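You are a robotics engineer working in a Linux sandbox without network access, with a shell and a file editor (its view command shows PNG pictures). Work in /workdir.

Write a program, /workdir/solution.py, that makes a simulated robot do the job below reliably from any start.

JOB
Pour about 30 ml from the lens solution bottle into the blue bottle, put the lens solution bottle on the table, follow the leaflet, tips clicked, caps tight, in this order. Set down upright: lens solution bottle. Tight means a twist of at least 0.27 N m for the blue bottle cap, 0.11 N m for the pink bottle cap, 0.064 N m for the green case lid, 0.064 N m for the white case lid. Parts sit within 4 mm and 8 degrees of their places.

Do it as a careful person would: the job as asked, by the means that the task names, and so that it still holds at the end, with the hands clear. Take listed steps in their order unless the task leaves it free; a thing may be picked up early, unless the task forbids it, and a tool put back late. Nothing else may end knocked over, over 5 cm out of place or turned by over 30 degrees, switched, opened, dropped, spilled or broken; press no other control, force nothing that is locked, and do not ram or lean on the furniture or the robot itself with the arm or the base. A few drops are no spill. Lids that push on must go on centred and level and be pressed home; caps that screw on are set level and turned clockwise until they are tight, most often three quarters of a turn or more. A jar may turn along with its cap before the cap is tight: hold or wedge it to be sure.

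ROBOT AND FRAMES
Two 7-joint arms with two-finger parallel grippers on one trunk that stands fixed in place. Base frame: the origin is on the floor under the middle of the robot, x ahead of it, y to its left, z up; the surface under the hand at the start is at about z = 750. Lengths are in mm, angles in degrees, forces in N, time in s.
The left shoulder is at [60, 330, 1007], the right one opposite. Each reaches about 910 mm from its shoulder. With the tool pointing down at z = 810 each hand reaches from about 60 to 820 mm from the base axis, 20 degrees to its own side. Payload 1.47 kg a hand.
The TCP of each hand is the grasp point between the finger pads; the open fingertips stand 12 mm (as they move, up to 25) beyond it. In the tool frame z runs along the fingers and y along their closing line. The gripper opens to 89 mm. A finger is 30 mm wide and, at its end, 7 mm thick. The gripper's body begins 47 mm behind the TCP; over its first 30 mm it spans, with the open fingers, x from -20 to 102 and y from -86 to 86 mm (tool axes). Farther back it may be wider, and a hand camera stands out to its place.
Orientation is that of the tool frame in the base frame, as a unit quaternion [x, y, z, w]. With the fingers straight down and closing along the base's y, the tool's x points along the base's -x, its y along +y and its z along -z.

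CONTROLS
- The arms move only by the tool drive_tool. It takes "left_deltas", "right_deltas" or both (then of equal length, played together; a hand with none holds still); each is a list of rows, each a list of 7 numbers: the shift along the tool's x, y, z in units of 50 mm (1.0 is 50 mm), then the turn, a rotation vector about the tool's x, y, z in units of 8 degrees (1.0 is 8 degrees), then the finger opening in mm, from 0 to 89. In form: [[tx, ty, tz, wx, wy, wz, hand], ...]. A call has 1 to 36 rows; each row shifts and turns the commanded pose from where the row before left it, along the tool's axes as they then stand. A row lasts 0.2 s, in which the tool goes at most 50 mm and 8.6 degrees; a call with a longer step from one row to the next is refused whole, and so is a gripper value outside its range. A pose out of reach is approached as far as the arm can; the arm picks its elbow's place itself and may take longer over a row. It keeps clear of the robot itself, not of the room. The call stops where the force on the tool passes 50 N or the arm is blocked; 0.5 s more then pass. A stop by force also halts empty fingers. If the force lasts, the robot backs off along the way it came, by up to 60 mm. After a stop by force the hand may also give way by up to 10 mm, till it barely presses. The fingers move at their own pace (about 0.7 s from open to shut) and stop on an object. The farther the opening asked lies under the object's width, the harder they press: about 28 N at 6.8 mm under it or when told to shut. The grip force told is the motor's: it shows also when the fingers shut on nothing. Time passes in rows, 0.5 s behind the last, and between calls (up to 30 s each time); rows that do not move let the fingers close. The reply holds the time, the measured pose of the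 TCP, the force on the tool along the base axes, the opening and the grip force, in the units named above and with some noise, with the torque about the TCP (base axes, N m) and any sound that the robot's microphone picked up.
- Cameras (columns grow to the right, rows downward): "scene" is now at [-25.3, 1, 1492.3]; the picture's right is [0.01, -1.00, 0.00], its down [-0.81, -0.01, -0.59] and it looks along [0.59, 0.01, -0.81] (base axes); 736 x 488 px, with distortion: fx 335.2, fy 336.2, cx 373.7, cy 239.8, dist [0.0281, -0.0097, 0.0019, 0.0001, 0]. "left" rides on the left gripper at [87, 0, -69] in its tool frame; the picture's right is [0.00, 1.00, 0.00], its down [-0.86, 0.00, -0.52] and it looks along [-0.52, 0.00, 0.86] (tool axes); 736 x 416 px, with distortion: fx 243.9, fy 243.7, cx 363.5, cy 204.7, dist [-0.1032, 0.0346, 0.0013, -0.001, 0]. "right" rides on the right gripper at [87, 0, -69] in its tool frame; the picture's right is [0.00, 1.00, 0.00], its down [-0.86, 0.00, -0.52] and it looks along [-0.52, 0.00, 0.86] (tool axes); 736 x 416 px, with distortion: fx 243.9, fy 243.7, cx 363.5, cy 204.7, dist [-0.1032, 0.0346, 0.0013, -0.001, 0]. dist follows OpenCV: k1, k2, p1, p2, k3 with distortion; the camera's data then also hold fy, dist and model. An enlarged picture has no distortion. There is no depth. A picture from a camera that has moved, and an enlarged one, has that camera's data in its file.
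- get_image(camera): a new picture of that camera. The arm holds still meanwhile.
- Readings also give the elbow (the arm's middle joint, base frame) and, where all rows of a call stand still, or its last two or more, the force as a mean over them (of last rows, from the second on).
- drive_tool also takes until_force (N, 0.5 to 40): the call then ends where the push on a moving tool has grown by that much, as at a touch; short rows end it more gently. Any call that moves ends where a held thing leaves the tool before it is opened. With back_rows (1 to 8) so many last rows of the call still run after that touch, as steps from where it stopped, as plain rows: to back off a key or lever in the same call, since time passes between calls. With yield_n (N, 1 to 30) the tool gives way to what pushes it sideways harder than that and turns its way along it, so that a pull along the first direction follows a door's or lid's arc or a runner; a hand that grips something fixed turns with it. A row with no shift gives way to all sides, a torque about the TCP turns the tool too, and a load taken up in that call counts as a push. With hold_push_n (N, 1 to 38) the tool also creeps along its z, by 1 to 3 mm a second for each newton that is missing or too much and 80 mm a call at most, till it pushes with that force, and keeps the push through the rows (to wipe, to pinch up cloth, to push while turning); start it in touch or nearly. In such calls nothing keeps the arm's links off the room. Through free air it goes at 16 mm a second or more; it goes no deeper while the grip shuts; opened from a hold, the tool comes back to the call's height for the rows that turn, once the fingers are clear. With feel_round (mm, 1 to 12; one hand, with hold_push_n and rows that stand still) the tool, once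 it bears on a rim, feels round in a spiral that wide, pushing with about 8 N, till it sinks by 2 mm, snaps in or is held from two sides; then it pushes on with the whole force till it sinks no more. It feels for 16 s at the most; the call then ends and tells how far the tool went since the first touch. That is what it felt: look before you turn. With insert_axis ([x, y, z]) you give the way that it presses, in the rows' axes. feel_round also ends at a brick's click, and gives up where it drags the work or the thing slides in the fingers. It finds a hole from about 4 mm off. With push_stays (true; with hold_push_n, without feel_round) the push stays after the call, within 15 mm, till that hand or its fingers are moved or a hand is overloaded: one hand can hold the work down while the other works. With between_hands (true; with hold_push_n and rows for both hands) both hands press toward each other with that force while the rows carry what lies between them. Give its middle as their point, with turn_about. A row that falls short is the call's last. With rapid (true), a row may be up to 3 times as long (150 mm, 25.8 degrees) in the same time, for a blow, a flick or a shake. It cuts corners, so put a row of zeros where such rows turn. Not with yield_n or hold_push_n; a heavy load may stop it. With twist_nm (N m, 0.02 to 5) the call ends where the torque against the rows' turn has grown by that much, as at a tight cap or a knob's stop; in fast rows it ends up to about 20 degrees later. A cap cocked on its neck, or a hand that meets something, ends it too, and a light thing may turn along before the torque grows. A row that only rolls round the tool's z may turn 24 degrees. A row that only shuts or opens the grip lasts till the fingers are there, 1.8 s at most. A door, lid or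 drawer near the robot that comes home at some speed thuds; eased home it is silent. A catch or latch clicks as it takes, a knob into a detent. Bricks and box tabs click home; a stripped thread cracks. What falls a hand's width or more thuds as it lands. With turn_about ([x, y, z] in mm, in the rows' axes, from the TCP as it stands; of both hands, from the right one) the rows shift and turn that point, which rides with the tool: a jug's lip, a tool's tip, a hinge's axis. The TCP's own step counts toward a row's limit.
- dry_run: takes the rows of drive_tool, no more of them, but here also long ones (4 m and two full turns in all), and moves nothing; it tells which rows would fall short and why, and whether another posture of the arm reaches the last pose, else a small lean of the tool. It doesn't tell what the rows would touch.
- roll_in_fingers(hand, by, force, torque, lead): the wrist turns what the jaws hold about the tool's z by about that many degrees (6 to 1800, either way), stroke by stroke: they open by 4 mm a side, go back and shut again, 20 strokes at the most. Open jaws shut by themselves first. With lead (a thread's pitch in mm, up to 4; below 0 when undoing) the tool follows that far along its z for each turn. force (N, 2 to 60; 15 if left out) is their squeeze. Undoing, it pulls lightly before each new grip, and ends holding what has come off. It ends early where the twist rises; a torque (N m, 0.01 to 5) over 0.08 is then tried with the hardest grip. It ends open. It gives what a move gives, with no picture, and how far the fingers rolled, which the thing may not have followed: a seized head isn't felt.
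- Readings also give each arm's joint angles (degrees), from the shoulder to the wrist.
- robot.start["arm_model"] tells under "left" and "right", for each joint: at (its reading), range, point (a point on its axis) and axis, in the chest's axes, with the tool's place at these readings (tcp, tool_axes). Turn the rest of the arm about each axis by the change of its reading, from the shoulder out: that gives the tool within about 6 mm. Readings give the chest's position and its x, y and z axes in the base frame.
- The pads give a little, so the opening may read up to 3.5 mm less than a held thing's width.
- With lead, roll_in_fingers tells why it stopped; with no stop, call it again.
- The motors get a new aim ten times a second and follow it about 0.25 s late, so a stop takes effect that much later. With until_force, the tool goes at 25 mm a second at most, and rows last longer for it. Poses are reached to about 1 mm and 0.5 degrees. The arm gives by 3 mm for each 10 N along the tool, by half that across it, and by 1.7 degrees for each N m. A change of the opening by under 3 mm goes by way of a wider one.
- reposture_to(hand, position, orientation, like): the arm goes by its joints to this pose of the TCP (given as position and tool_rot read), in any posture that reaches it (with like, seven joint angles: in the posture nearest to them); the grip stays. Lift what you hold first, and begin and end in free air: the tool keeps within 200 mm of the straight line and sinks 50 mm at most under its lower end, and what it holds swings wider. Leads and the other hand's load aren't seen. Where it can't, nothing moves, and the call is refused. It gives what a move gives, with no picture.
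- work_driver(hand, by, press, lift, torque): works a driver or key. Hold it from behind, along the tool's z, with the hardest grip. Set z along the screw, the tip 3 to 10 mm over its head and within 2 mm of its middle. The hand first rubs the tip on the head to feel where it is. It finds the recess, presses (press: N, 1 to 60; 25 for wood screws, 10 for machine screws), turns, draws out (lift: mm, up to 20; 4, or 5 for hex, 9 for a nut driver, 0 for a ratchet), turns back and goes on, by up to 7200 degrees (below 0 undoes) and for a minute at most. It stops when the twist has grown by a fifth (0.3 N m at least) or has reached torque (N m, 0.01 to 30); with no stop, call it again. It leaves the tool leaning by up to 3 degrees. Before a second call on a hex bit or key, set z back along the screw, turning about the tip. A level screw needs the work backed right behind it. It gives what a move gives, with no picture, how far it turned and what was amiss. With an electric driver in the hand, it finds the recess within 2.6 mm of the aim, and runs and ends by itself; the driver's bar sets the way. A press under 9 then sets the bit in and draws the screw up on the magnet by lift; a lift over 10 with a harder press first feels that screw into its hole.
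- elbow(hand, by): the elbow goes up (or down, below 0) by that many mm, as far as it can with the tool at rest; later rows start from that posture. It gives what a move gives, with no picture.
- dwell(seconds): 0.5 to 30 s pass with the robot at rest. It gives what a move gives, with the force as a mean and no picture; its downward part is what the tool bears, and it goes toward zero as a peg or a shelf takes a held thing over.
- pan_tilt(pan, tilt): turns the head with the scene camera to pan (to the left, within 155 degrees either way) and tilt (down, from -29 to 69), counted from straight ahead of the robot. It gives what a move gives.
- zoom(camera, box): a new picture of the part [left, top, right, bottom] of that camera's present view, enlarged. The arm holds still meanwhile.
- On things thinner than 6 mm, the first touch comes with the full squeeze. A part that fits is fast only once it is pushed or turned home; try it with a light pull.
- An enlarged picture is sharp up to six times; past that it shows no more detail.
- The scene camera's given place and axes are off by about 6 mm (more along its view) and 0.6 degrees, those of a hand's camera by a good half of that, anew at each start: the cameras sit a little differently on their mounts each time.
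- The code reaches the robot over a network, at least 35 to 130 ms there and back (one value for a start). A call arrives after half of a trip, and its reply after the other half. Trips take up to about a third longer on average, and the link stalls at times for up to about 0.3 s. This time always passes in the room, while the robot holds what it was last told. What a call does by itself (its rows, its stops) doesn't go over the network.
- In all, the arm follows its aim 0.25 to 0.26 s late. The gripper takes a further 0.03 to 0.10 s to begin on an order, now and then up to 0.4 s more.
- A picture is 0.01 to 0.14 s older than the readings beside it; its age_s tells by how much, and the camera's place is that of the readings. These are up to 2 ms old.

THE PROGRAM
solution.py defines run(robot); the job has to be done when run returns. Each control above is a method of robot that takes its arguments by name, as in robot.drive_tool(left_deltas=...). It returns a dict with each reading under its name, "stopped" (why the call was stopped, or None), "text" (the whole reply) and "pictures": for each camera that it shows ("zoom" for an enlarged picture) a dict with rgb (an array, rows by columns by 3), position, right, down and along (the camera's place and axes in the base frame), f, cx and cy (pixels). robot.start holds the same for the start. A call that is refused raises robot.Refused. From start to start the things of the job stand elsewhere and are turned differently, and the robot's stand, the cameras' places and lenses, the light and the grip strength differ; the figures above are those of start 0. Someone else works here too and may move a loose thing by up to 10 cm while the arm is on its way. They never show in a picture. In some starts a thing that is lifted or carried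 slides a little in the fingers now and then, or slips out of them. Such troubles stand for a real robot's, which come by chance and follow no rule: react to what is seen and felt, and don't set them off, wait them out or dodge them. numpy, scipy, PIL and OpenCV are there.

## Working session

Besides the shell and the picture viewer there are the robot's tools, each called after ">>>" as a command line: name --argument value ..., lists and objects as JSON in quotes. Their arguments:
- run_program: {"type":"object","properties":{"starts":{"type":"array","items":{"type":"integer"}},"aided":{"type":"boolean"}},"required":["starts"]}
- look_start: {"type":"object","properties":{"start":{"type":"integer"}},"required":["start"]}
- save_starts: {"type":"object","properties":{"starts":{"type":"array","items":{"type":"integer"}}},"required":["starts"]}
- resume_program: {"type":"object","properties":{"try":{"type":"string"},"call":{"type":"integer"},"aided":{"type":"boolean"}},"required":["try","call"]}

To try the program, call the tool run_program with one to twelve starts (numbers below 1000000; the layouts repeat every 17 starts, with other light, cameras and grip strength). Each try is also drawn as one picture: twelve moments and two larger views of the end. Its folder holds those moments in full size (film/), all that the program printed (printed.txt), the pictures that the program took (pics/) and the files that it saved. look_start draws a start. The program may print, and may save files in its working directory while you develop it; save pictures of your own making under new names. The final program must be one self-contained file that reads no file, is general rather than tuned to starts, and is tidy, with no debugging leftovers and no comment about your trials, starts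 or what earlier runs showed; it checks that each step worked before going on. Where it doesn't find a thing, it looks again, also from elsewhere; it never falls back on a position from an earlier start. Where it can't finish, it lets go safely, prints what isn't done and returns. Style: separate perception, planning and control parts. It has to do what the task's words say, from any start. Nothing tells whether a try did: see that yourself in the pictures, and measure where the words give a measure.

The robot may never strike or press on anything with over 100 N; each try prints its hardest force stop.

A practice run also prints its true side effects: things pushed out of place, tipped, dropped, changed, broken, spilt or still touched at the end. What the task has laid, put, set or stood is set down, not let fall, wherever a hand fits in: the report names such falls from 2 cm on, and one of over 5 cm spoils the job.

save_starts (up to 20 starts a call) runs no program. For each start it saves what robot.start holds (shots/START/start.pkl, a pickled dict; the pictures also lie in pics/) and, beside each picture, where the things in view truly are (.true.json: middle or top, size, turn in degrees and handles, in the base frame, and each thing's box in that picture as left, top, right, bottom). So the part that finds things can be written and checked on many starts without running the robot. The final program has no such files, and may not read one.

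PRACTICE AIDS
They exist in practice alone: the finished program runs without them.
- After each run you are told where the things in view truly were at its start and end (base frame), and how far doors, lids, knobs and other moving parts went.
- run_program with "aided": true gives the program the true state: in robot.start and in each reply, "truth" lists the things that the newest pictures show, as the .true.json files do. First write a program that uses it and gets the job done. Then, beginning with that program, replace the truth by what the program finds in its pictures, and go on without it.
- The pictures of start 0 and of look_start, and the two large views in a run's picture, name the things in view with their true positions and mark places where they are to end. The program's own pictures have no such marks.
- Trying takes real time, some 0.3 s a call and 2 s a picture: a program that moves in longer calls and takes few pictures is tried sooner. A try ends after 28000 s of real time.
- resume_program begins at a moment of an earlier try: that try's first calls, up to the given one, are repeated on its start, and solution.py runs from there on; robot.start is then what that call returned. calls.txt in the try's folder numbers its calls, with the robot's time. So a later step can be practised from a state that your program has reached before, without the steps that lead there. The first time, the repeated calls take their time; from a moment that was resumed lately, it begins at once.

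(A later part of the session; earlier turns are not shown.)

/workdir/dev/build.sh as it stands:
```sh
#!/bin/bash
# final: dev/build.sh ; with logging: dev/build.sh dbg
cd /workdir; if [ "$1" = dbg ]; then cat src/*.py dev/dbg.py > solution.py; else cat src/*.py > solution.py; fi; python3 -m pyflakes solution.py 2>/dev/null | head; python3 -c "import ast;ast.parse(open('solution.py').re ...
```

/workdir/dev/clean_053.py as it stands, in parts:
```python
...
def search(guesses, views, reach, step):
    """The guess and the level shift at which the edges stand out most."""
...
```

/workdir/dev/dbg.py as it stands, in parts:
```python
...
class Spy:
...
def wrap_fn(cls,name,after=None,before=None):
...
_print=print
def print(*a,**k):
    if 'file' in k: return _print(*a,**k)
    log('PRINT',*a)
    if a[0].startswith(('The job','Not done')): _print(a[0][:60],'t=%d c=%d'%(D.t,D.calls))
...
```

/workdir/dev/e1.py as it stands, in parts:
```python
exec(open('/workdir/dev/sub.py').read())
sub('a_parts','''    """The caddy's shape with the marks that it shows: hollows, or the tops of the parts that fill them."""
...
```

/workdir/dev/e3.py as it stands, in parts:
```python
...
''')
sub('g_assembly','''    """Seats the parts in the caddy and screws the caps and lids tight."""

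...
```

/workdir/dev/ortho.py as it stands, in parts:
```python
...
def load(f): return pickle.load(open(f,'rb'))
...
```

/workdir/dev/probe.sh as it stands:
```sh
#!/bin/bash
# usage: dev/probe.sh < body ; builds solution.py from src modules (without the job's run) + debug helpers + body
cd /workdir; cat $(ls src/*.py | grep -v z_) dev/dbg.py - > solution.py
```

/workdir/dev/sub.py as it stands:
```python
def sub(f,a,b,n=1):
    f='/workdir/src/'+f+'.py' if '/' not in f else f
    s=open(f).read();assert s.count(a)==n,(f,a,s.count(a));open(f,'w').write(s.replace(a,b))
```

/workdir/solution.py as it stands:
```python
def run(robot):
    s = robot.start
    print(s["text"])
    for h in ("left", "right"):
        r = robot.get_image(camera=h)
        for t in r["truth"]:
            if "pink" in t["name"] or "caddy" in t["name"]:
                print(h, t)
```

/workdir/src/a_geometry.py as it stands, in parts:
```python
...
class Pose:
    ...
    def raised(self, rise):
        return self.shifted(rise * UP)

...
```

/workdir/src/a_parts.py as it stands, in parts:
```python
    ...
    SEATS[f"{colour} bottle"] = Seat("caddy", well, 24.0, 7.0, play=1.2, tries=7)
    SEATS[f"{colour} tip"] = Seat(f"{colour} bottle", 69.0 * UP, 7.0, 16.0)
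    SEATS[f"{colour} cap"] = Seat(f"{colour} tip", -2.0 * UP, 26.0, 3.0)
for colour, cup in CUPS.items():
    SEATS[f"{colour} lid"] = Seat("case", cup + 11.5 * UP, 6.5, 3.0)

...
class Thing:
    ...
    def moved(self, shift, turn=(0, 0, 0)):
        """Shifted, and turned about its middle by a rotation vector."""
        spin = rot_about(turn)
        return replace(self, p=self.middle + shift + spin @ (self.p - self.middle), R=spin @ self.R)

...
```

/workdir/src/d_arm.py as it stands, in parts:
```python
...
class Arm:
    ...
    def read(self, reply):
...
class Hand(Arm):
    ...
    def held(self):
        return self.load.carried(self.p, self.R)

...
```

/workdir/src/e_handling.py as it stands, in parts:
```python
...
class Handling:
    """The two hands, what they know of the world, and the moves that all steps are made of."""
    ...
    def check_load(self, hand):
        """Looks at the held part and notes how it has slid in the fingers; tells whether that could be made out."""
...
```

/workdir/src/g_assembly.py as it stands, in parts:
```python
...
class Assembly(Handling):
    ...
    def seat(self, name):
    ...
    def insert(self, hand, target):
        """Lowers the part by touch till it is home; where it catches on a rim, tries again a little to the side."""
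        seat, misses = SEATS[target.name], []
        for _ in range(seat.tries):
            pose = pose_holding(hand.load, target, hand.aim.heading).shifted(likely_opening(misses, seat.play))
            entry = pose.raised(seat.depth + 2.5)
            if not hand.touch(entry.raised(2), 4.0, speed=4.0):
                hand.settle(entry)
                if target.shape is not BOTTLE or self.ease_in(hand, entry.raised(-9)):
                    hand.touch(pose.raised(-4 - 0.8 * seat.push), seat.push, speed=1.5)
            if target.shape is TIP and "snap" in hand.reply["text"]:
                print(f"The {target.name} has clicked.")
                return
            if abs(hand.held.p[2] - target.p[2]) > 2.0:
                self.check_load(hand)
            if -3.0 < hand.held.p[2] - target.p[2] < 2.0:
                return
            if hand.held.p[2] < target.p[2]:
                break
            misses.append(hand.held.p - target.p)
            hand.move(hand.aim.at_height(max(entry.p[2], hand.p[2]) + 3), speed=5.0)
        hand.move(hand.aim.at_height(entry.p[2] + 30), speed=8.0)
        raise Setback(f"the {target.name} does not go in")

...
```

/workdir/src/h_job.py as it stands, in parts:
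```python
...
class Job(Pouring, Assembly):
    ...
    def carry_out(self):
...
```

```bash
cd /workdir && cp dev/clean_053.py solution.py && python3 - <<'E'
import glob,re,numpy as np,collections
d=collections.defaultdict(list)
for f in glob.glob('runs/04[257]_*/log.txt'):
    step=None
    for l in open(f):
        if 'STEP' in l: step=l.split()[-1]
        m=re.search(r'inserted \[(.*)\]',l)
        if m: d[step].append(float(m.group(1).split()[2]))
for k,v in d.items(): v=np.sort(v);print(k,len(v),'mean %.1f sd %.1f'%(v.mean(),v.std()),v[:8],v[-4:])
E
grep -n get_image runs/053_start214/calls.txt | cut -d: -f1 | tr '\n' ' '
```

```text
bottle 69 mean 0.2 sd 0.3 [-0.42 -0.36 -0.22 -0.2  -0.2  -0.16 -0.16 -0.15] [0.73 0.84 0.84 1.89]
tip 68 mean 0.2 sd 0.5 [-0.52 -0.5  -0.5  -0.5  -0.46 -0.39 -0.3  -0.3 ] [0.74 0.84 1.5  2.6 ]
cap 68 mean -0.8 sd 0.4 [-1.42 -1.41 -1.31 -1.3  -1.3  -1.3  -1.3  -1.26] [-0.22 -0.1   0.13  0.13]
case 34 mean 0.1 sd 0.3 [-0.55 -0.25 -0.2  -0.12 -0.1  -0.1  -0.1  -0.1 ] [0.5  0.56 0.58 0.72]
lid 68 mean -1.2 sd 0.3 [-2.   -1.91 -1.86 -1.62 -1.6  -1.6  -1.53 -1.52] [-0.57 -0.56 -0.43 -0.16]
7 12 17 26 31 36 132 136 140 149 226 333 338 343 352 357 363 641 646 651 660 665 670 1427 1432 1437 1464 1469 1474 1483 1488 1493 
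```

```bash
cd /workdir && awk '{printf "%s:%.1f:%s\n", $1,$2-p,substr($4,1,5);p=$2}' runs/053_start214/calls.txt | sed -n 1295,1545p | tr '\n' ' '; grep -n "class Seat" -A14 src/a_parts.py
```

```text
1295:0.4:dry_r 1296:4.5:drive 1297:1.1:dwell 1298:0.1:zoom 1299:0.9:drive 1300:2.4:drive 1301:1.1:dwell 1302:0.1:zoom 1303:1.7:drive 1304:1.2:dwell 1305:0.1:zoom 1306:1.8:drive 1307:0.3:dry_r 1308:0.1:dry_r 1309:5.0:drive 1310:1.2:dwell 1311:0.1:zoom 1312:0.1:zoom 1313:3.1:drive 1314:0.8:drive 1315:1.5:drive 1316:1.1:dwell 1317:0.1:zoom 1318:1.5:drive 1319:0.8:drive 1320:0.8:drive 1321:0.9:drive 1322:0.8:drive 1323:0.8:drive 1324:0.8:drive 1325:0.8:drive 1326:1.7:drive 1327:1.1:dwell 1328:0.1:zoom 1329:1.5:drive 1330:0.8:drive 1331:0.8:drive 1332:1.6:drive 1333:1.1:dwell 1334:0.1:zoom 1335:1.5:drive 1336:0.8:drive 1337:0.8:drive 1338:1.4:drive 1339:1.1:dwell 1340:0.1:zoom 1341:1.5:drive 1342:0.8:drive 1343:0.9:drive 1344:0.8:drive 1345:0.8:drive 1346:1.4:drive 1347:1.1:dwell 1348:0.2:zoom 1349:1.4:drive 1350:0.9:drive 1351:0.8:drive 1352:0.8:drive 1353:0.8:drive 1354:0.9:drive 1355:0.9:drive 1356:0.8:drive 1357:1.5:drive 1358:1.1:dwell 1359:0.1:zoom 1360:1.5:drive 1361:0.9:drive 1362:0.8:drive 1363:1.5:drive 1364:1.1:dwell 1365:0.1:zoom 1366:1.5:drive 1367:0.8:drive 1368:0.8:drive 1369:1.6:drive 1370:1.2:dwell 1371:0.1:zoom 1372:1.4:drive 1373:0.9:drive 1374:0.8:drive 1375:0.8:drive 1376:0.8:drive 1377:0.9:drive 1378:0.8:drive 1379:0.8:drive 1380:1.3:drive 1381:1.2:dwell 1382:0.1:zoom 1383:1.5:drive 1384:0.8:drive 1385:0.8:drive 1386:1.6:drive 1387:1.2:dwell 1388:0.1:zoom 1389:1.5:drive 1390:0.8:drive 1391:0.8:drive 1392:1.5:drive 1393:1.1:dwell 1394:0.1:zoom 1395:1.5:drive 1396:0.8:drive 1397:0.9:drive 1398:0.9:drive 1399:0.8:drive 1400:1.5:drive 1401:1.1:dwell 1402:0.1:zoom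 1403:1.5:drive 1404:0.8:drive 1405:0.8:drive 1406:0.8:drive 1407:0.9:drive 1408:0.8:drive 1409:0.9:drive 1410:0.8:drive 1411:1.6:drive 1412:1.2:dwell 1413:0.1:zoom 1414:1.5:drive 1415:0.8:drive 1416:0.8:drive 1417:0.8:drive 1418:1.6:drive 1419:1.1:dwell 1420:0.1:zoom 1421:1.5:drive 1422:1.8:drive 1423:0.2:dry_r 1424:0.1:dry_r 1425:3.6:drive 1426:1.1:dwell 1427:0.1:get_i 1428:0.2:dry_r 1429:0.1:dry_r 1430:5.6:drive 1431:1.2:dwell 1432:0.1:get_i 1433:0.2:dry_r 1434:5.0:drive 1435:1.0:drive 1436:1.2:dwell 1437:0.0:get_i 1438:4.8:zoom 1439:0.3:dry_r 1440:0.1:dry_r 1441:3.6:drive 1442:4.5:drive 1443:1.2:drive 1444:2.0:drive 1445:1.1:dwell 1446:0.2:zoom 1447:0.1:dry_r 1448:5.2:drive 1449:1.4:repos 1450:1.4:drive 1451:0.3:dry_r 1452:0.3:dry_r 1453:0.3:dry_r 1454:4.6:drive 1455:1.2:dwell 1456:0.1:zoom 1457:0.2:dry_r 1458:5.0:drive 1459:1.4:drive 1460:0.2:dry_r 1461:0.1:dry_r 1462:3.8:drive 1463:1.2:dwell 1464:0.1:get_i 1465:0.1:dry_r 1466:0.1:dry_r 1467:5.7:drive 1468:1.1:dwell 1469:0.1:get_i 1470:0.1:dry_r 1471:0.2:dry_r 1472:6.8:drive 1473:1.1:dwell 1474:0.2:get_i 1475:0.2:dry_r 1476:6.8:drive 1477:2.2:repos 1478:1.0:drive 1479:0.2:dry_r 1480:0.1:dry_r 1481:3.6:drive 1482:1.1:dwell 1483:0.1:get_i 1484:0.2:dry_r 1485:0.1:dry_r 1486:5.7:drive 1487:1.1:dwell 1488:0.1:get_i 1489:0.2:dry_r 1490:0.1:dry_r 1491:5.8:drive 1492:1.1:dwell 1493:0.1:get_i 1494:0.2:dry_r 1495:6.4:drive 1496:1.5:repos 1497:1.1:drive 1498:9.4:dry_r 1499:0.3:dry_r 1500:0.3:dry_r 1501:4.4:drive 1502:1.2:dwell 1503:0.1:zoom 1504:0.9:drive 1505:2.4:drive 1506:1.1:dwell 1507:0.1:zoom 1508:0.9:drive 1509:0.8:drive 1510:0.8:drive 1511:0.9:drive 1512:0.8:drive 1513:0.8:drive 1514:1.2:drive 1515:1.1:dwell 1516:0.1:zoom 1517:1.9:drive 1518:0.2:dry_r 1519:0.1:dry_r 1520:7.6:drive 1521:1.2:dwell 1522:0.1:zoom 1523:0.1:zoom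 1524:3.1:drive 1525:0.8:drive 1526:0.8:drive 1527:0.8:drive 1528:0.9:drive 1529:0.8:drive 1530:0.8:drive 1531:1.6:drive 1532:1.1:dwell 1533:0.1:zoom 1534:1.5:drive 1535:0.8:drive 1536:0.8:drive 1537:0.8:drive 1538:0.8:drive 1539:0.9:drive 1540:0.8:drive 1541:0.8:drive 1542:1.7:drive 1543:1.2:dwell 1544:0.2:zoom 1545:1.4:drive 79:class Seat:
80-    """Where a part's foot belongs on another part, how deep it goes in, and the push that takes it there.
81-
82-    play: by how much it may be off and still go in. tries: how often it may meet the rim before it is gripped anew.
83-    """
84-    base: str
85-    place: np.ndarray
86-    depth: float
87-    push: float
88-    play: float = 0.6
89-    tries: int = 14
90-
91-
92-SEATS = {"case": Seat("caddy", SLOT, 7.0, 6.0)}
93-for colour, well in WELLS.items():
```

View /workdir/runs/053_start214/film.png

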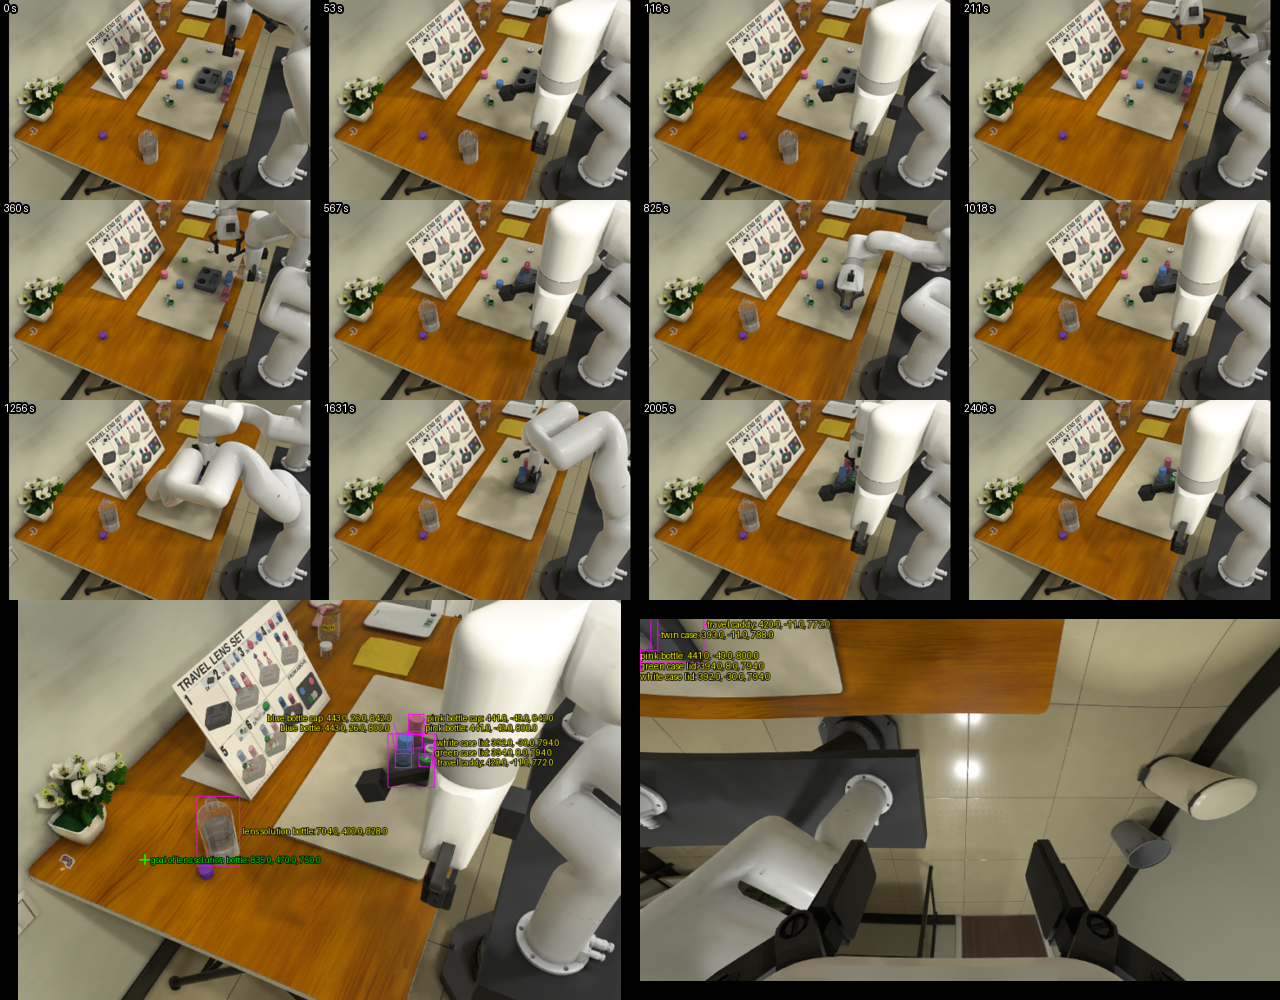

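```bash
cd /workdir && python3 - <<'E'
import glob,re,numpy as np,collections
d=collections.defaultdict(list);n=collections.defaultdict(list)
for f in sorted(glob.glob('runs/0[34]*/log.txt')):
    if int(f[5:8])<36: continue
    step=None;buf=[]
    for l in open(f):
        if 'STEP' in l: step=' '.join(l.split()[-2:]) if 'seat' in l else None;buf=[]
        if not step: continue
        if ' take ' in l: buf=[]
        m=re.search(r'touch True short \[(.*?)\]',l)
        if m: buf.append(float(m.group(1).split()[2]))
        if 'inserted' in l and buf:
            k=step.split()[-1];d[k]+=[round(b-buf[-1],1) for b in buf[:-1]];n[step].append(len(buf));buf=[]
for k,v in d.items(): print(k,'misses above the seated stop',sorted(v))
for k,v in n.items(): print(k,'touches',dict(sorted(collections.Counter(v).items())))
E
grep -h " load .* cap " runs/04[257]*/log.txt | sed 's/.*load //' | awk '{print}' | grep -v "s-\?0\.[0-9] " | head -40
```

```text
bottle misses above the seated stop [-8.3, -8.1, 0.9, 1.7, 15.5, 16.0, 16.2, 16.7, 17.4, 17.7, 17.8, 18.1, 18.3, 18.5, 18.9, 19.0, 19.0, 19.1, 19.3, 19.3, 19.3, 19.3, 19.5, 19.6, 19.7, 19.7, 19.8, 19.9, 20.2, 20.5]
tip misses above the seated stop []
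cap misses above the seated stop [9.1, 9.5, 11.2, 11.5, 11.5, 11.6, 11.7]
case misses above the seated stop [2.6, 2.7, 3.2, 3.4, 5.2, 5.9, 6.5, 6.7, 6.8]
lid misses above the seated stop [6.3, 6.3, 6.4, 6.7, 6.8, 6.8, 6.8, 6.8, 6.8, 6.8, 6.9, 7.0, 7.0, 7.0, 7.0, 7.0, 7.1, 7.1, 7.1, 7.1, 7.1, 7.1, 7.1, 7.1, 7.1, 7.1, 7.1, 7.1, 7.2, 7.2, 7.2, 7.2, 7.2, 7.3, 7.3, 7.3, 7.3, 7.3, 7.3, 7.3, 7.3, 7.3, 7.3, 7.4, 7.4, 7.4, 7.4, 7.4, 7.4, 7.4, 7.4, 7.5, 7.5, 7.5, 7.5, 7.5, 7.5, 7.5, 7.6, 7.6, 7.6, 7.6, 7.6, 7.6, 7.6, 7.8]
blue bottle touches {1: 28, 2: 4, 4: 1, 7: 1, 13: 1}
pink bottle touches {1: 30, 2: 3, 3: 1}
blue tip touches {1: 34}
pink tip touches {1: 34}
blue cap touches {1: 30, 2: 4}
pink cap touches {1: 31, 2: 3}
the case touches {1: 30, 2: 1, 3: 2, 5: 1}
green lid touches {1: 23, 2: 5, 3: 2, 4: 1, 5: 3}
white lid touches {1: 16, 2: 9, 3: 5, 4: 2, 7: 1, 12: 1}
blue cap True m0.94/0.91 s-2.4 true [ 0.04  0.4  -1.11] lean 0/0 w 31.8
blue cap True m1.00/0.98 s-2.7 true [-0.23  0.06 -0.39] lean 0/0 w 32.4
blue cap True m1.00/0.97 s-3.0 true [ 1.25  0.43 -1.13] lean 1/0 w 31.8
```

```bash
cd /workdir && grep -h "Could not" runs/04[89]_*/printed.txt runs/05[023]_*/printed.txt | sed 's/ at attempt [0-9]//; s/\(blue\|pink\|green\|white\) //g' | sort | uniq -c | sort -rn; grep -l "no room" runs/04[89]_*/printed.txt runs/05*/printed.txt; sed -n '/^def pouring_pose/,/^def capping/p' src/c_steps.py; grep -n "^def walk" -A32 src/c_reach.py | cut -d- -f2-; grep -n "^def best_course" -A32 src/c_reach.py | cut -d- -f2-
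```

```text
      8 Could not seat the cap: the cap is not where it was
      7 Could not seat the bottle: the bottle does not go in
      6 Could not seat the lid: the lid is not where it was
      5 Could not seat the tip: the tip is not where it was
      5 Could not pour 30 ml into the bottle: there is no room for the left hand
      4 Could not seat the tip: the tip does not rest as it seemed to
      4 Could not seat the cap: no arm has a clear way
      3 Could not seat the cap: there is no room for the left hand
      3 Could not seat the cap: the right arm cannot reach
      2 Could not tighten the lid: the fingers met something at the lid
      2 Could not seat the lid: the lid does not go in
      2 Could not seat the cap: the cap slipped out of the fingers
      2 Could not seat the bottle: the bottle slipped out of the fingers
      2 Could not pour 30 ml into the bottle: the lens bottle slipped out of the fingers
      1 Could not seat the tip: the tip slipped out of the fingers
      1 Could not seat the case: the case slipped out of the fingers
      1 Could not seat the cap: the left arm was held up: left hand out of reach, approached as far as the arm can: row 24 (row 24: the arm would meet the other arm; short by 9.0 mm and 0.0 degrees)
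      1 Could not seat the cap: the cap does not rest as it seemed to
      1 Could not seat the cap: the cap does not go in
runs/048_start103/printed.txt
runs/048_start104/printed.txt
runs/050_start31417/printed.txt
runs/050_start77777/printed.txt
runs/052_start205/printed.txt
runs/052_start206/printed.txt
runs/053_start212/printed.txt
runs/053_start300035/printed.txt
def pouring_pose(load, mouth, heading, lean):
    """The pose in which the held bottle leans by so much, its lip on LIP_PATH: (lean, past the mouth, over it)."""
    leans, past, over = np.transpose(LIP_PATH)
    place = mouth + np.interp(lean, leans, past) * bearing(heading) + np.interp(lean, leans, over) * UP
    lip = load.top + 11.0 * np.cross(load.R[:, 2], (0, 1, 0))
    return pose_with(lip, place, heading, upright_tilt(load) - lean)


def in_sight(pose, point, width, obstacles):
    """Whether the hand's camera has a clear view, so wide, of a point."""
    columns = np.array([column for thing in obstacles for column in thing.columns])
    sight = np.linspace(point, pose.p + pose.R @ CAMERA_PLACE, 30)
    near = distance.cdist(sight[:, :2], columns[:, :2]) < columns[:, 2] + width / 2
    return not np.any(near & (sight[:, 2:] < columns[:, 3] + 4))


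def watching_course(stance, bottle, heading, world, room):
    """A way to a pose from which the level in the bottle and the lip over it can be seen."""
    options = []
    for side, angle, length in itertools.product((-1, 1), range(40, 131, 10), (220, 260, 300)):
        pose = pose_looking_at(bottle.at(50 * UP), length, heading + side * angle, CAMERA_TILT - 62)
        if in_sight(pose, bottle.at(22 * UP), 40, world.others(bottle.name, "lens bottle")):
            options.append((abs(angle - 85) / 40 + (length - 220) / 100, [pose]))
    return best_course(replace(stance, width=OPEN), options, room)


def pouring_courses(stance, watcher, bottle, world):
    """A way for the hand with the lens bottle to pour and for the other to watch: (pour, watch)."""
    options = [(0, [pouring_pose(stance.load, bottle.top, heading, lean) for lean in (0, 22, 45, 62, 70, 76, 88)])
               for heading in range(0, 360, 10)]
    room, found, watcher = Room(world, watcher, ["lens bottle"]), [], watcher.second_to_move()
    for pour in itertools.islice(courses(stance, options, room, carrying_height(stance, world)), 10):
        watch = watching_course(watcher, bottle, pour.end.pose.heading, world, Room(world, pour.end, ["lens bottle"]))
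        if watch and walk(pour.end, pour.poses[::-1], Room(world, watch.end, ["lens bottle"]), 0.5):
            found.append((pour.cost + watch.cost, pour, watch))
        if len(found) == 3:
            break
    return min(found, key=lambda entry: entry[0])[1:] if found else (None, None)


def pouring_places(pick, stances, world):
    """Where the blue bottle could be filled: where it stands, if that will do, and free spots on the board."""
    bottle, watcher = world.things["blue bottle"], other_arm(stances, pick.end.chain.name)
    for place in [bottle, *standing_places(bottle, world, vec(450, 120, 0), count=20)]:
        if pouring_courses(pick.end, watcher, place, replace(world, things={**world.things, bottle.name: place}))[0]:
            yield place


# ----- Looking

def survey_poses(name, attempt):
    """Views from above, from the hand's own side across the table; they differ from one attempt to the next."""
    offset = 45 * min(attempt, 1) * bearing(137 * attempt)
    return [pose_looking_at(vec(x, SIDE[name] * y, 780) + offset, 400, 0.0) for x, y in ((400, 420), (470, 150), (380, -130))]


def calibration_options(name, caddy):
    """For each of several very different views of the caddy, the poses that come near it."""
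    ahead = azimuth(caddy.p - SHOULDER[name])
    for turn, tilt in ((-90, 5), (-35, 50), (0, 20), (35, 50), (90, 5)):
        yield [(abs(aside) / 20 + abs(lean) / 10 + (length - 270) / 60,
                [pose_looking_at(caddy.top, length, ahead + turn + aside, tilt + lean)])
               for aside in (-40, -20, 0, 20, 40) for lean in (-10, 0, 15) for length in (270, 330)]


def viewing_course(stances, thing, world, headings=range(0, 360, 30)):
    """A way for one of the hands to a clear view of a part."""
    taller = [other for other in world.others(thing.name) if other.top[2] > thing.top[2] + 9]
    length = 150 + max(thing.shape.height, 1.5 * thing.shape.radius)
    poses = [pose_looking_at(thing.middle, length, heading, 0.0) for heading in headings]
    options = [(0 if not taller or in_sight(pose, thing.middle, 2 * thing.shape.radius, taller) else 2, [pose])
               for pose in poses]
    found = [best_course(stance, options, Room(world, other_arm(stances, name))) for name, stance in stances.items()]
    return min(filter(None, found), key=lambda course: course.cost, default=None)
175:def walk(stance, path, room, margin):
    """The stance at a path's end; None if it is out of reach or passes closer to something than its ends."""
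    stances = [stance, *stance.along(path, 20.0, 8.0)]
    if stances[-1] is None:
        return None
    needed = np.minimum(np.minimum(room.gaps(stance), np.maximum(room.gaps(stances[-1]), 1.0)) - 0.5, margin)
    return stances[-1] if all(np.all(room.gaps(between) >= needed) for between in stances) else None


def route(stance, goal, level, detour):
    """Up, over and down. An empty hand travels hanging from its wrist; a detour leads round the shoulder."""
    up, over = (stance.within_reach(pose.at_height(level)) if pose.p[2] < level else pose for pose in (stance.pose, goal))
    first, last = up, over
    if not stance.load:
        first, last = (stance.within_reach(Pose(at_height(pose.backed(200).p, pose.p[2]), pose.heading)) for pose in (up, over))
    middle = first.toward(last, 0.5)
    middle = middle.shifted(detour * bearing(azimuth(middle.backed(200).p - SHOULDER[stance.chain.name])))
    return [up, first, *[middle][:detour], last, over, goal]


def courses(stance, options, room, lowest=TRAVEL_HEIGHT, **at_work):
    """The options (cost, working poses) that the arm can carry out, the most promising first.

    at_work: the opening or load that the hand has at the working poses, if they are not its present ones.
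    """
    working, ranked = replace(stance, **at_work), []
    attempt = room.world.attempt if room.world else 0
    chance = np.random.default_rng(attempt)
    for cost, poses in options:
        if all(room.gaps(replace(working, pose=pose, joints=None)).min() > 0 for pose in poses[::-1]):
            poses = stance.facing(poses)
            if len(poses) > 1 and np.linalg.norm(stance.within_reach(poses[0]).p - poses[0].p) < 20:
                poses[0] = stance.within_reach(poses[0])
224:def best_course(*arguments, **options):
    return next(courses(*arguments, **options), None)
```

```bash
cd /workdir && python3 - <<'E'
exec(open('/workdir/dev/sub.py').read())
sub('a_parts','''    play: by how much it may be off and still go in. tries: how often it may meet the rim before it is gripped anew.
''','''    home: between which heights over its place a part that comes to a stop counts as in. Tips, caps and lids cling
    to their base and would take it along if lifted again, so for them a stop that seems far too low counts, too.
    play: by how much it may be off and still go in. tries: how often it may meet the rim before it is gripped anew.
''')
sub('a_parts','''    push: float
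    play''','''    push: float
    home: tuple = (-3.0, 2.0)
    play''')
sub('a_parts','69.0 * UP, 7.0, 16.0)','69.0 * UP, 7.0, 16.0, home=(-18.0, 2.0))')
sub('a_parts','-2.0 * UP, 26.0, 3.0)','-2.0 * UP, 26.0, 3.0, home=(-18.0, 4.0))')
sub('a_parts','11.5 * UP, 6.5, 3.0)','11.5 * UP, 6.5, 3.0, home=(-18.0, 2.0))')
sub('g_assembly','''        seat, misses = SEATS[target.name], []
''','''        seat, misses = SEATS[target.name], []
        lowest, highest = seat.home
''')
sub('g_assembly','pose.raised(-4 - 0.8 * seat.push)','pose.raised(lowest - 1 - 0.8 * seat.push)')
sub('g_assembly','''            if abs(hand.held.p[2] - target.p[2]) > 2.0:
                self.check_load(hand)
            if -3.0 < hand.held.p[2] - target.p[2] < 2.0:
''','''            if not lowest < hand.held.p[2] - target.p[2] < highest:
                self.check_load(hand)
            if lowest < hand.held.p[2] - target.p[2] < highest:
''')
E
bash dev/build.sh; sed -n '/^class World/,/^def find_workplace/p' src/b_survey.py | head -120
```

```text
class World:
    """The board, the leaflet behind it, the bare table top, other people's clutter and the parts last seen.

    seated: the names of the parts that sit in the caddy and go where it goes, in the order of their seating.
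    attempt: how often the present step has failed, which makes the plans vary.
    """
    board: Thing
    leaflet: Thing
    on_table: np.ndarray = None
    wood: np.ndarray = None
    covered: np.ndarray = None
    clutter: list = field(default_factory=list)
    things: dict = field(default_factory=dict)
    seated: list = field(default_factory=list)
    attempt: int = 0

    @property
    def table_height(self):
        return self.board.p[2] - BOARD_THICKNESS

    def inside_board(self, points):
        """How far points lie inside the board's edge."""
        return np.min((165, 320) - np.abs((points - self.board.p) @ self.board.R)[..., :2], axis=-1)

    def off_leaflet(self, points):
        """At least how far points are from the leaflet and its stand."""
        behind, aside, height = np.moveaxis((points - self.leaflet.p) @ self.leaflet.R, -1, 0)
        lean = math.radians(LEAFLET_LEAN)
        return np.max([height * math.sin(lean) - behind * math.cos(lean), np.abs(aside) - 230,
                       height - LEAFLET_HEIGHT, behind - 220], axis=0)

    def support(self, points, margin=0.0):
        return np.where(self.inside_board(points) > -margin, self.board.p[2], self.table_height)

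    def others(self, *names):
        return [thing for name, thing in self.things.items() if name not in names]

    def room_round(self, points, *ignored):
        """How far points are from the nearest part."""
        columns = np.array([column for thing in self.others(*ignored) for column in thing.columns] + [(0, 0, 0, 0)])
        return (np.linalg.norm(points[..., None, :2] - columns[:, :2], axis=-1) - columns[:, 2]).min(axis=-1)

    def model(self, name):
        """A part as it looks now, at the origin."""
        thing = Thing.named(name, np.zeros(3))
        if name != "caddy" or not self.seated:
            return thing
        caddy = self.things[name]
        cargo = tuple(self.things[seated].seen_from(caddy.p, caddy.R) for seated in self.seated)
        return replace(thing, shape=caddy.shape, cargo=cargo)

    def in_its_seat(self, name):
        seat, thing = SEATS[name], self.model(name)
        base = self.things[seat.base]
        return replace(thing, p=base.at(seat.place), R=rot_z(base.yaw), match=1.0,
                       sunk=0.0 if thing.shape in (CAP, LID) else seat.depth)

    def update(self, thing):
        """Notes where a part is; the caddy takes its contents along."""
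        self.things[thing.name] = replace(thing, cargo=())
        for name in self.seated if thing.name == "caddy" else ():
            seated = self.in_its_seat(name)
            self.things[name] = replace(seated, p=at_height(seated.p, self.things[name].p[2]))
        return thing

    def doubt(self, name):
        """Notes that a part was not seen at its place; if it was seated, the caddy may have gone."""
        for doubted in {name, "caddy" if name in self.seated else name}:
            self.things[doubted] = replace(self.things[doubted], match=0.0)

    def note_seated(self, name, seated=True):
        if seated:
            self.things[name] = self.in_its_seat(name)
            self.seated.append(name)
        else:
            self.seated.remove(name)
            del self.things[name]
        self.things["caddy"] = replace(self.things["caddy"], shape=caddy_with(self.seated))


def board_colour(views):
    """The usual colour of the pale things that lie in front of the robot."""
    middle = MAP[(np.abs(MAP[..., 0] - 440) < 150) & (np.abs(MAP[..., 1] + 40) < 260)] + TABLE_HEIGHT * UP
    pixels = np.vstack([cv2.remap(view.rgb, view.project(middle[None]), None, cv2.INTER_NEAREST)[0] for view in views])
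    pale = pixels[pixels[:, 2] > 0.5 * pixels[:, 0]]
    return np.median(pale[pale[:, 1] > 0.6 * np.percentile(pale[:, 1], 80)], axis=0)


def looks_like(colours, sample):
    """Where maps of colours have the tint that is usual in a sample region, be it under some white sheen."""
    tints = colours[..., 1:] / (colours[..., :1] + 0.02)
    usual = np.nanmedian(tints[:, sample], axis=(0, 1))
    return np.any([np.all(np.abs(tints - usual - sheen * (1 - usual)) < (0.09, 0.15), axis=-1)
                   for sheen in (0.0, 0.1, 0.2)], axis=0)


def find_workplace(views):
```

```bash
cd /workdir && cat > dev/x51.py <<'E'


def run(robot):
    J=Job(Spy(robot));k=int(abs(robot.start['pictures']['left']['f'])*1000)%3
    errors={'blue tip':(3,0,6),'pink tip':(0,5,0),'blue cap':(4,-2.5,12),'pink cap':(9,3,-2.5),'green lid':(3,8,-1.5),'white lid':(6,-1.5,3)}
    firm=Handling.require_firm_hold
    def wrong(s,hand):
        firm(s,hand);e=errors.get(hand.load.name,(0,0,0))[k]
        if e: hand.load=hand.load.moved(-e*hand.R[2]);_print(hand.load.name,'believed lower by',e)
    Handling.require_firm_hold=wrong
    wrap_fn(Assembly,'insert',lambda r,s,h,t:_print('  inserted',t.name,np.round(h.held.p-t.p,1)))
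    steps=J.steps();J.steps=lambda:steps[:1]+steps[3:-1]
    J.carry_out()
E
bash dev/probe.sh < dev/x51.py
```

```text
(no output)
```

>>> run_program --starts '[20010,214,201,6]' --aided true

```text
start 20010: the program ran to its end; ended at 1381 s after 1033 calls; force stops 0; side effects: none; picture: runs/055_start20010/film.png
truly, at the start (base frame, mm): lens solution bottle middle [431.0, 258.0, 828.0], turned -125.0 degrees; blue bottle middle [397.0, -56.0, 796.0], turned 9.0 degrees; table top [665.0, -70.0, 750.0], turned -90.0 degrees; travel caddy middle [382.0, -191.0, 772.0], turned 47.0 degrees; pink bottle middle [318.0, 31.0, 796.0], turned -110.0 degrees; twin case middle [557.0, -108.0, 767.0], turned -14.0 degrees; blue dropper tip middle [285.0, 139.0, 770.0], turned -135.0 degrees; blue bottle cap middle [480.0, 2.0, 775.0], turned 116.0 degrees; pink dropper tip middle [443.0, -312.0, 770.0], turned 122.0 degrees; pink bottle cap middle [264.0, -352.0, 775.0], turned 121.0 degrees; green case lid middle [556.0, -19.0, 764.0], turned -82.0 degrees; white case lid middle [527.0, -242.0, 764.0], turned -49.0 degrees
truly, at the end (base frame, mm): lens solution bottle middle [431.0, 258.0, 828.0], turned -125.0 degrees; blue bottle middle [342.0, -202.0, 800.0], turned -129.0 degrees; table top [665.0, -70.0, 750.0], turned -90.0 degrees; travel caddy middle [384.0, -190.0, 772.0], turned 45.0 degrees; pink bottle middle [395.0, -147.0, 800.0], turned -62.0 degrees; twin case middle [403.0, -208.0, 788.0], turned 44.0 degrees; blue bottle cap middle [342.0, -202.0, 842.0], turned 33.0 degrees; pink dropper tip middle [395.0, -147.0, 843.0], turned 120.0 degrees; pink bottle cap middle [395.0, -147.0, 842.0], turned 71.0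 degrees; green case lid middle [389.0, -222.0, 794.0], turned 36.0 degrees; white case lid middle [417.0, -195.0, 794.0], turned 101.0 degrees
truly, parts that move: lens solution bottle flip lid turns from 0 (shut) to 150 (open) degrees: -0 at the start, -0 to -0 on the way, -0 at the end
  inserted blue bottle [ 0.3 -0.8  0.2]
  inserted pink bottle [-0.  -0.4  0.1]
blue tip believed lower by 3
  inserted blue tip [ 1.6 -1.3 -2.7]
  inserted pink tip [ 1.7 -0.3  0. ]
blue cap believed lower by 4
  inserted blue cap [ 0.4 -0.2 -4.5]
pink cap believed lower by 9
  inserted pink cap [ 0.1  0.6 -9.7]
  inserted case [-0.2  0.6  0. ]
green lid believed lower by 3
  inserted green lid [ 0.8 -0.1 -4.2]
white lid believed lower by 6
  inserted white lid [0.4 1.3 0.8]
The job is done. t=1381 c=1033

start 214: the program ran to its end; ended at 1563 s after 1116 calls; force stops 0; side effects: none; picture: runs/055_start214/film.png
truly, at the start (base frame, mm): lens solution bottle middle [498.0, 467.0, 828.0], turned 84.0 degrees; blue bottle middle [330.0, -29.0, 796.0], turned 151.0 degrees; table top [715.0, 130.0, 750.0], turned -90.0 degrees; travel caddy middle [419.0, -11.0, 772.0], turned -90.0 degrees; pink bottle middle [318.0, 73.0, 796.0], turned -7.0 degrees; twin case middle [538.0, 181.0, 767.0], turned -45.0 degrees; blue dropper tip middle [274.0, 206.0, 758.0], turned 130.0 degrees; blue bottle cap middle [530.0, 75.0, 775.0], turned 47.0 degrees; pink dropper tip middle [345.0, -280.0, 770.0], turned 144.0 degrees; pink bottle cap middle [622.0, 42.0, 775.0], turned 137.0 degrees; green case lid middle [577.0, -117.0, 764.0], turned 176.0 degrees; white case lid middle [480.0, -249.0, 764.0], turned 74.0 degrees
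truly, at the end (base frame, mm): lens solution bottle middle [498.0, 467.0, 828.0], turned 84.0 degrees; blue bottle middle [444.0, 25.0, 800.0], turned -168.0 degrees; table top [715.0, 130.0, 750.0], turned -90.0 degrees; travel caddy middle [421.0, -13.0, 772.0], turned -90.0 degrees; pink bottle middle [444.0, -51.0, 800.0], turned -52.0 degrees; twin case middle [394.0, -13.0, 788.0], turned -92.0 degrees; blue dropper tip middle [444.0, 25.0, 843.0], turned -24.0 degrees; blue bottle cap middle [444.0, 25.0, 842.0], turned -34.0 degrees; pink dropper tip middle [444.0, -51.0, 843.0], turned 160.0 degrees; pink bottle cap middle [444.0, -51.0, 842.0], turned 45.0 degrees; green case lid middle [395.0, 6.0, 794.0], turned -27.0 degrees; white case lid middle [394.0, -32.0, 794.0], turned 93.0 degrees
truly, parts that move: lens solution bottle flip lid turns from 0 (shut) to 150 (open) degrees: -0 at the start, -0 to -0 on the way, -0 at the end
  inserted blue bottle [ 1.2 -0.2 -0.2]
  inserted pink bottle [ 0.3 -1.1 -0.3]
blue tip believed lower by 3
  inserted blue tip [ 2.  -0.2 -3.3]
  inserted pink tip [ 0.9  0.1 -0. ]
blue cap believed lower by 4
  inserted blue cap [-0.2  0.5 -4.7]
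pink cap believed lower by 9
  inserted pink cap [  1.1   0.1 -10.3]
  inserted case [-0.4  0.1 -0.4]
green lid believed lower by 3
  inserted green lid [ 0.5  0.1 -4.4]
white lid believed lower by 6
  inserted white lid [ 1.   0.2 -0.3]
The job is done. t=1563 c=1116

start 201: the program ran to its end; ended at 1979 s after 1362 calls; force stops 0; side effects: none; picture: runs/055_start201/film.png
truly, at the start (base frame, mm): lens solution bottle middle [398.0, 319.0, 828.0], turned 125.0 degrees; blue bottle middle [263.0, 9.0, 796.0], turned -84.0 degrees; table top [665.0, -20.0, 750.0], turned -90.0 degrees; travel caddy middle [353.0, -125.0, 772.0], turned -91.0 degrees; pink bottle middle [253.0, -177.0, 796.0], turned 16.0 degrees; twin case middle [519.0, -135.0, 767.0], turned -173.0 degrees; blue dropper tip middle [504.0, 59.0, 770.0], turned -109.0 degrees; blue bottle cap middle [536.0, 6.0, 775.0], turned 44.0 degrees; pink dropper tip middle [318.0, -241.0, 770.0], turned -58.0 degrees; pink bottle cap middle [295.0, -317.0, 775.0], turned 96.0 degrees; green case lid middle [505.0, -306.0, 764.0], turned 18.0 degrees; white case lid middle [446.0, -122.0, 764.0], turned -31.0 degrees; cream work board middle [408.0, -126.0, 754.0], turned -91.0 degrees
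truly, at the end (base frame, mm): lens solution bottle middle [398.0, 319.0, 828.0], turned 125.0 degrees; blue bottle middle [376.0, -88.0, 800.0], turned -48.0 degrees; table top [665.0, -20.0, 750.0], turned -90.0 degrees; travel caddy middle [351.0, -125.0, 772.0], turned -94.0 degrees; pink bottle middle [371.0, -164.0, 800.0], turned 104.0 degrees; twin case middle [325.0, -123.0, 788.0], turned -95.0 degrees; blue bottle cap middle [376.0, -88.0, 842.0], turned -45.0 degrees; pink bottle cap middle [371.0, -164.0, 842.0], turned 35.0 degrees; green case lid middle [326.0, -104.0, 794.0], turned -6.0 degrees; white case lid middle [323.0, -142.0, 794.0], turned -44.0 degrees
truly, parts that move: lens solution bottle flip lid turns from 0 (shut) to 150 (open) degrees: -0 at the start, -0 to -0 on the way, -0 at the end
  inserted blue bottle [-0.4 -0.1 -0.1]
  inserted pink bottle [ 0.5 -0.1 -0.1]
blue tip believed lower by 3
  inserted blue tip [ 1.1 -0.8 -3.1]
  inserted pink tip [ 1.   0.4 -0.1]
blue cap believed lower by 4
  inserted blue cap [-0.  -0.2 -5. ]
pink cap believed lower by 9
  inserted pink cap [ 0.   0.2 -9.7]
  inserted case [ 0.  -0.7  0.1]
green lid believed lower by 3
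  inserted green lid [ 0.3 -0.2 -4.6]
white lid believed lower by 6
  inserted white lid [-0.1  0.4 -0.3]
The job is done. t=1978 c=1362

start 6: the program ran to its end; ended at 1241 s after 935 calls; force stops 0; side effects: none; picture: runs/055_start6/film.png
truly, at the start (base frame, mm): lens solution bottle middle [385.0, 372.0, 828.0], turned -132.0 degrees; blue bottle middle [511.0, 87.0, 796.0], turned 46.0 degrees; table top [665.0, 80.0, 750.0], turned -90.0 degrees; travel caddy middle [317.0, -65.0, 772.0], turned -118.0 degrees; pink bottle middle [496.0, -308.0, 796.0], turned -132.0 degrees; twin case middle [479.0, 17.0, 767.0], turned 34.0 degrees; blue dropper tip middle [285.0, 215.0, 770.0], turned 165.0 degrees; blue bottle cap middle [515.0, 146.0, 775.0], turned 18.0 degrees; pink dropper tip middle [505.0, -194.0, 770.0], turned 8.0 degrees; pink bottle cap middle [332.0, -276.0, 775.0], turned 1.0 degrees; green case lid middle [332.0, 249.0, 764.0], turned -67.0 degrees; white case lid middle [424.0, -104.0, 764.0], turned -80.0 degrees; cream work board middle [415.0, -55.0, 754.0], turned -89.0 degrees; lens solution bottle flip lid middle [523.0, 446.0, 771.0], turned to -0.0 degrees (shut 0.0, open 150.0); lens solution bottle cap middle [523.0, 445.0, 759.0], turned -72.0 degrees; leaflet middle [715.0, -70.0, 883.0], turned -94.0 degrees
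truly, at the end (base frame, mm): lens solution bottle middle [385.0, 372.0, 828.0], turned -132.0 degrees; blue bottle middle [355.0, -43.0, 800.0], turned 46.0 degrees; table top [665.0, 80.0, 750.0], turned -90.0 degrees; travel caddy middle [317.0, -66.0, 772.0], turned -118.0 degrees; pink bottle middle [320.0, -110.0, 800.0], turned -65.0 degrees; twin case middle [294.0, -53.0, 788.0], turned -118.0 degrees; blue dropper tip middle [355.0, -43.0, 843.0], turned 165.0 degrees; blue bottle cap middle [355.0, -43.0, 842.0], turned -64.0 degrees; pink dropper tip middle [320.0, -110.0, 843.0], turned 6.0 degrees; pink bottle cap middle [320.0, -110.0, 842.0], turned -13.0 degrees; green case lid middle [303.0, -36.0, 794.0], turned -89.0 degrees; white case lid middle [285.0, -70.0, 794.0], turned -89.0 degrees
truly, parts that move: lens solution bottle flip lid turns from 0 (shut) to 150 (open) degrees: -0 at the start, -0 to -0 on the way, -0 at the end
  inserted blue bottle [-0.8  0.1  0.5]
  inserted pink bottle [ 0.8 -0.9  0.5]
blue tip believed lower by 3
  inserted blue tip [ 1.2  0.8 -2.7]
  inserted pink tip [1.2 1.4 0.6]
blue cap believed lower by 4
  inserted blue cap [ 0.3  0.6 -4.6]
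pink cap believed lower by 9
  inserted pink cap [ 0.9  0.8 -9.4]
  inserted case [-0.   0.   0.5]
green lid believed lower by 3
  inserted green lid [-0.5 -0.2 -2.7]
white lid believed lower by 6
  inserted white lid [ 0.8 -0.1  0.6]
The job is done. t=1241 c=935
```

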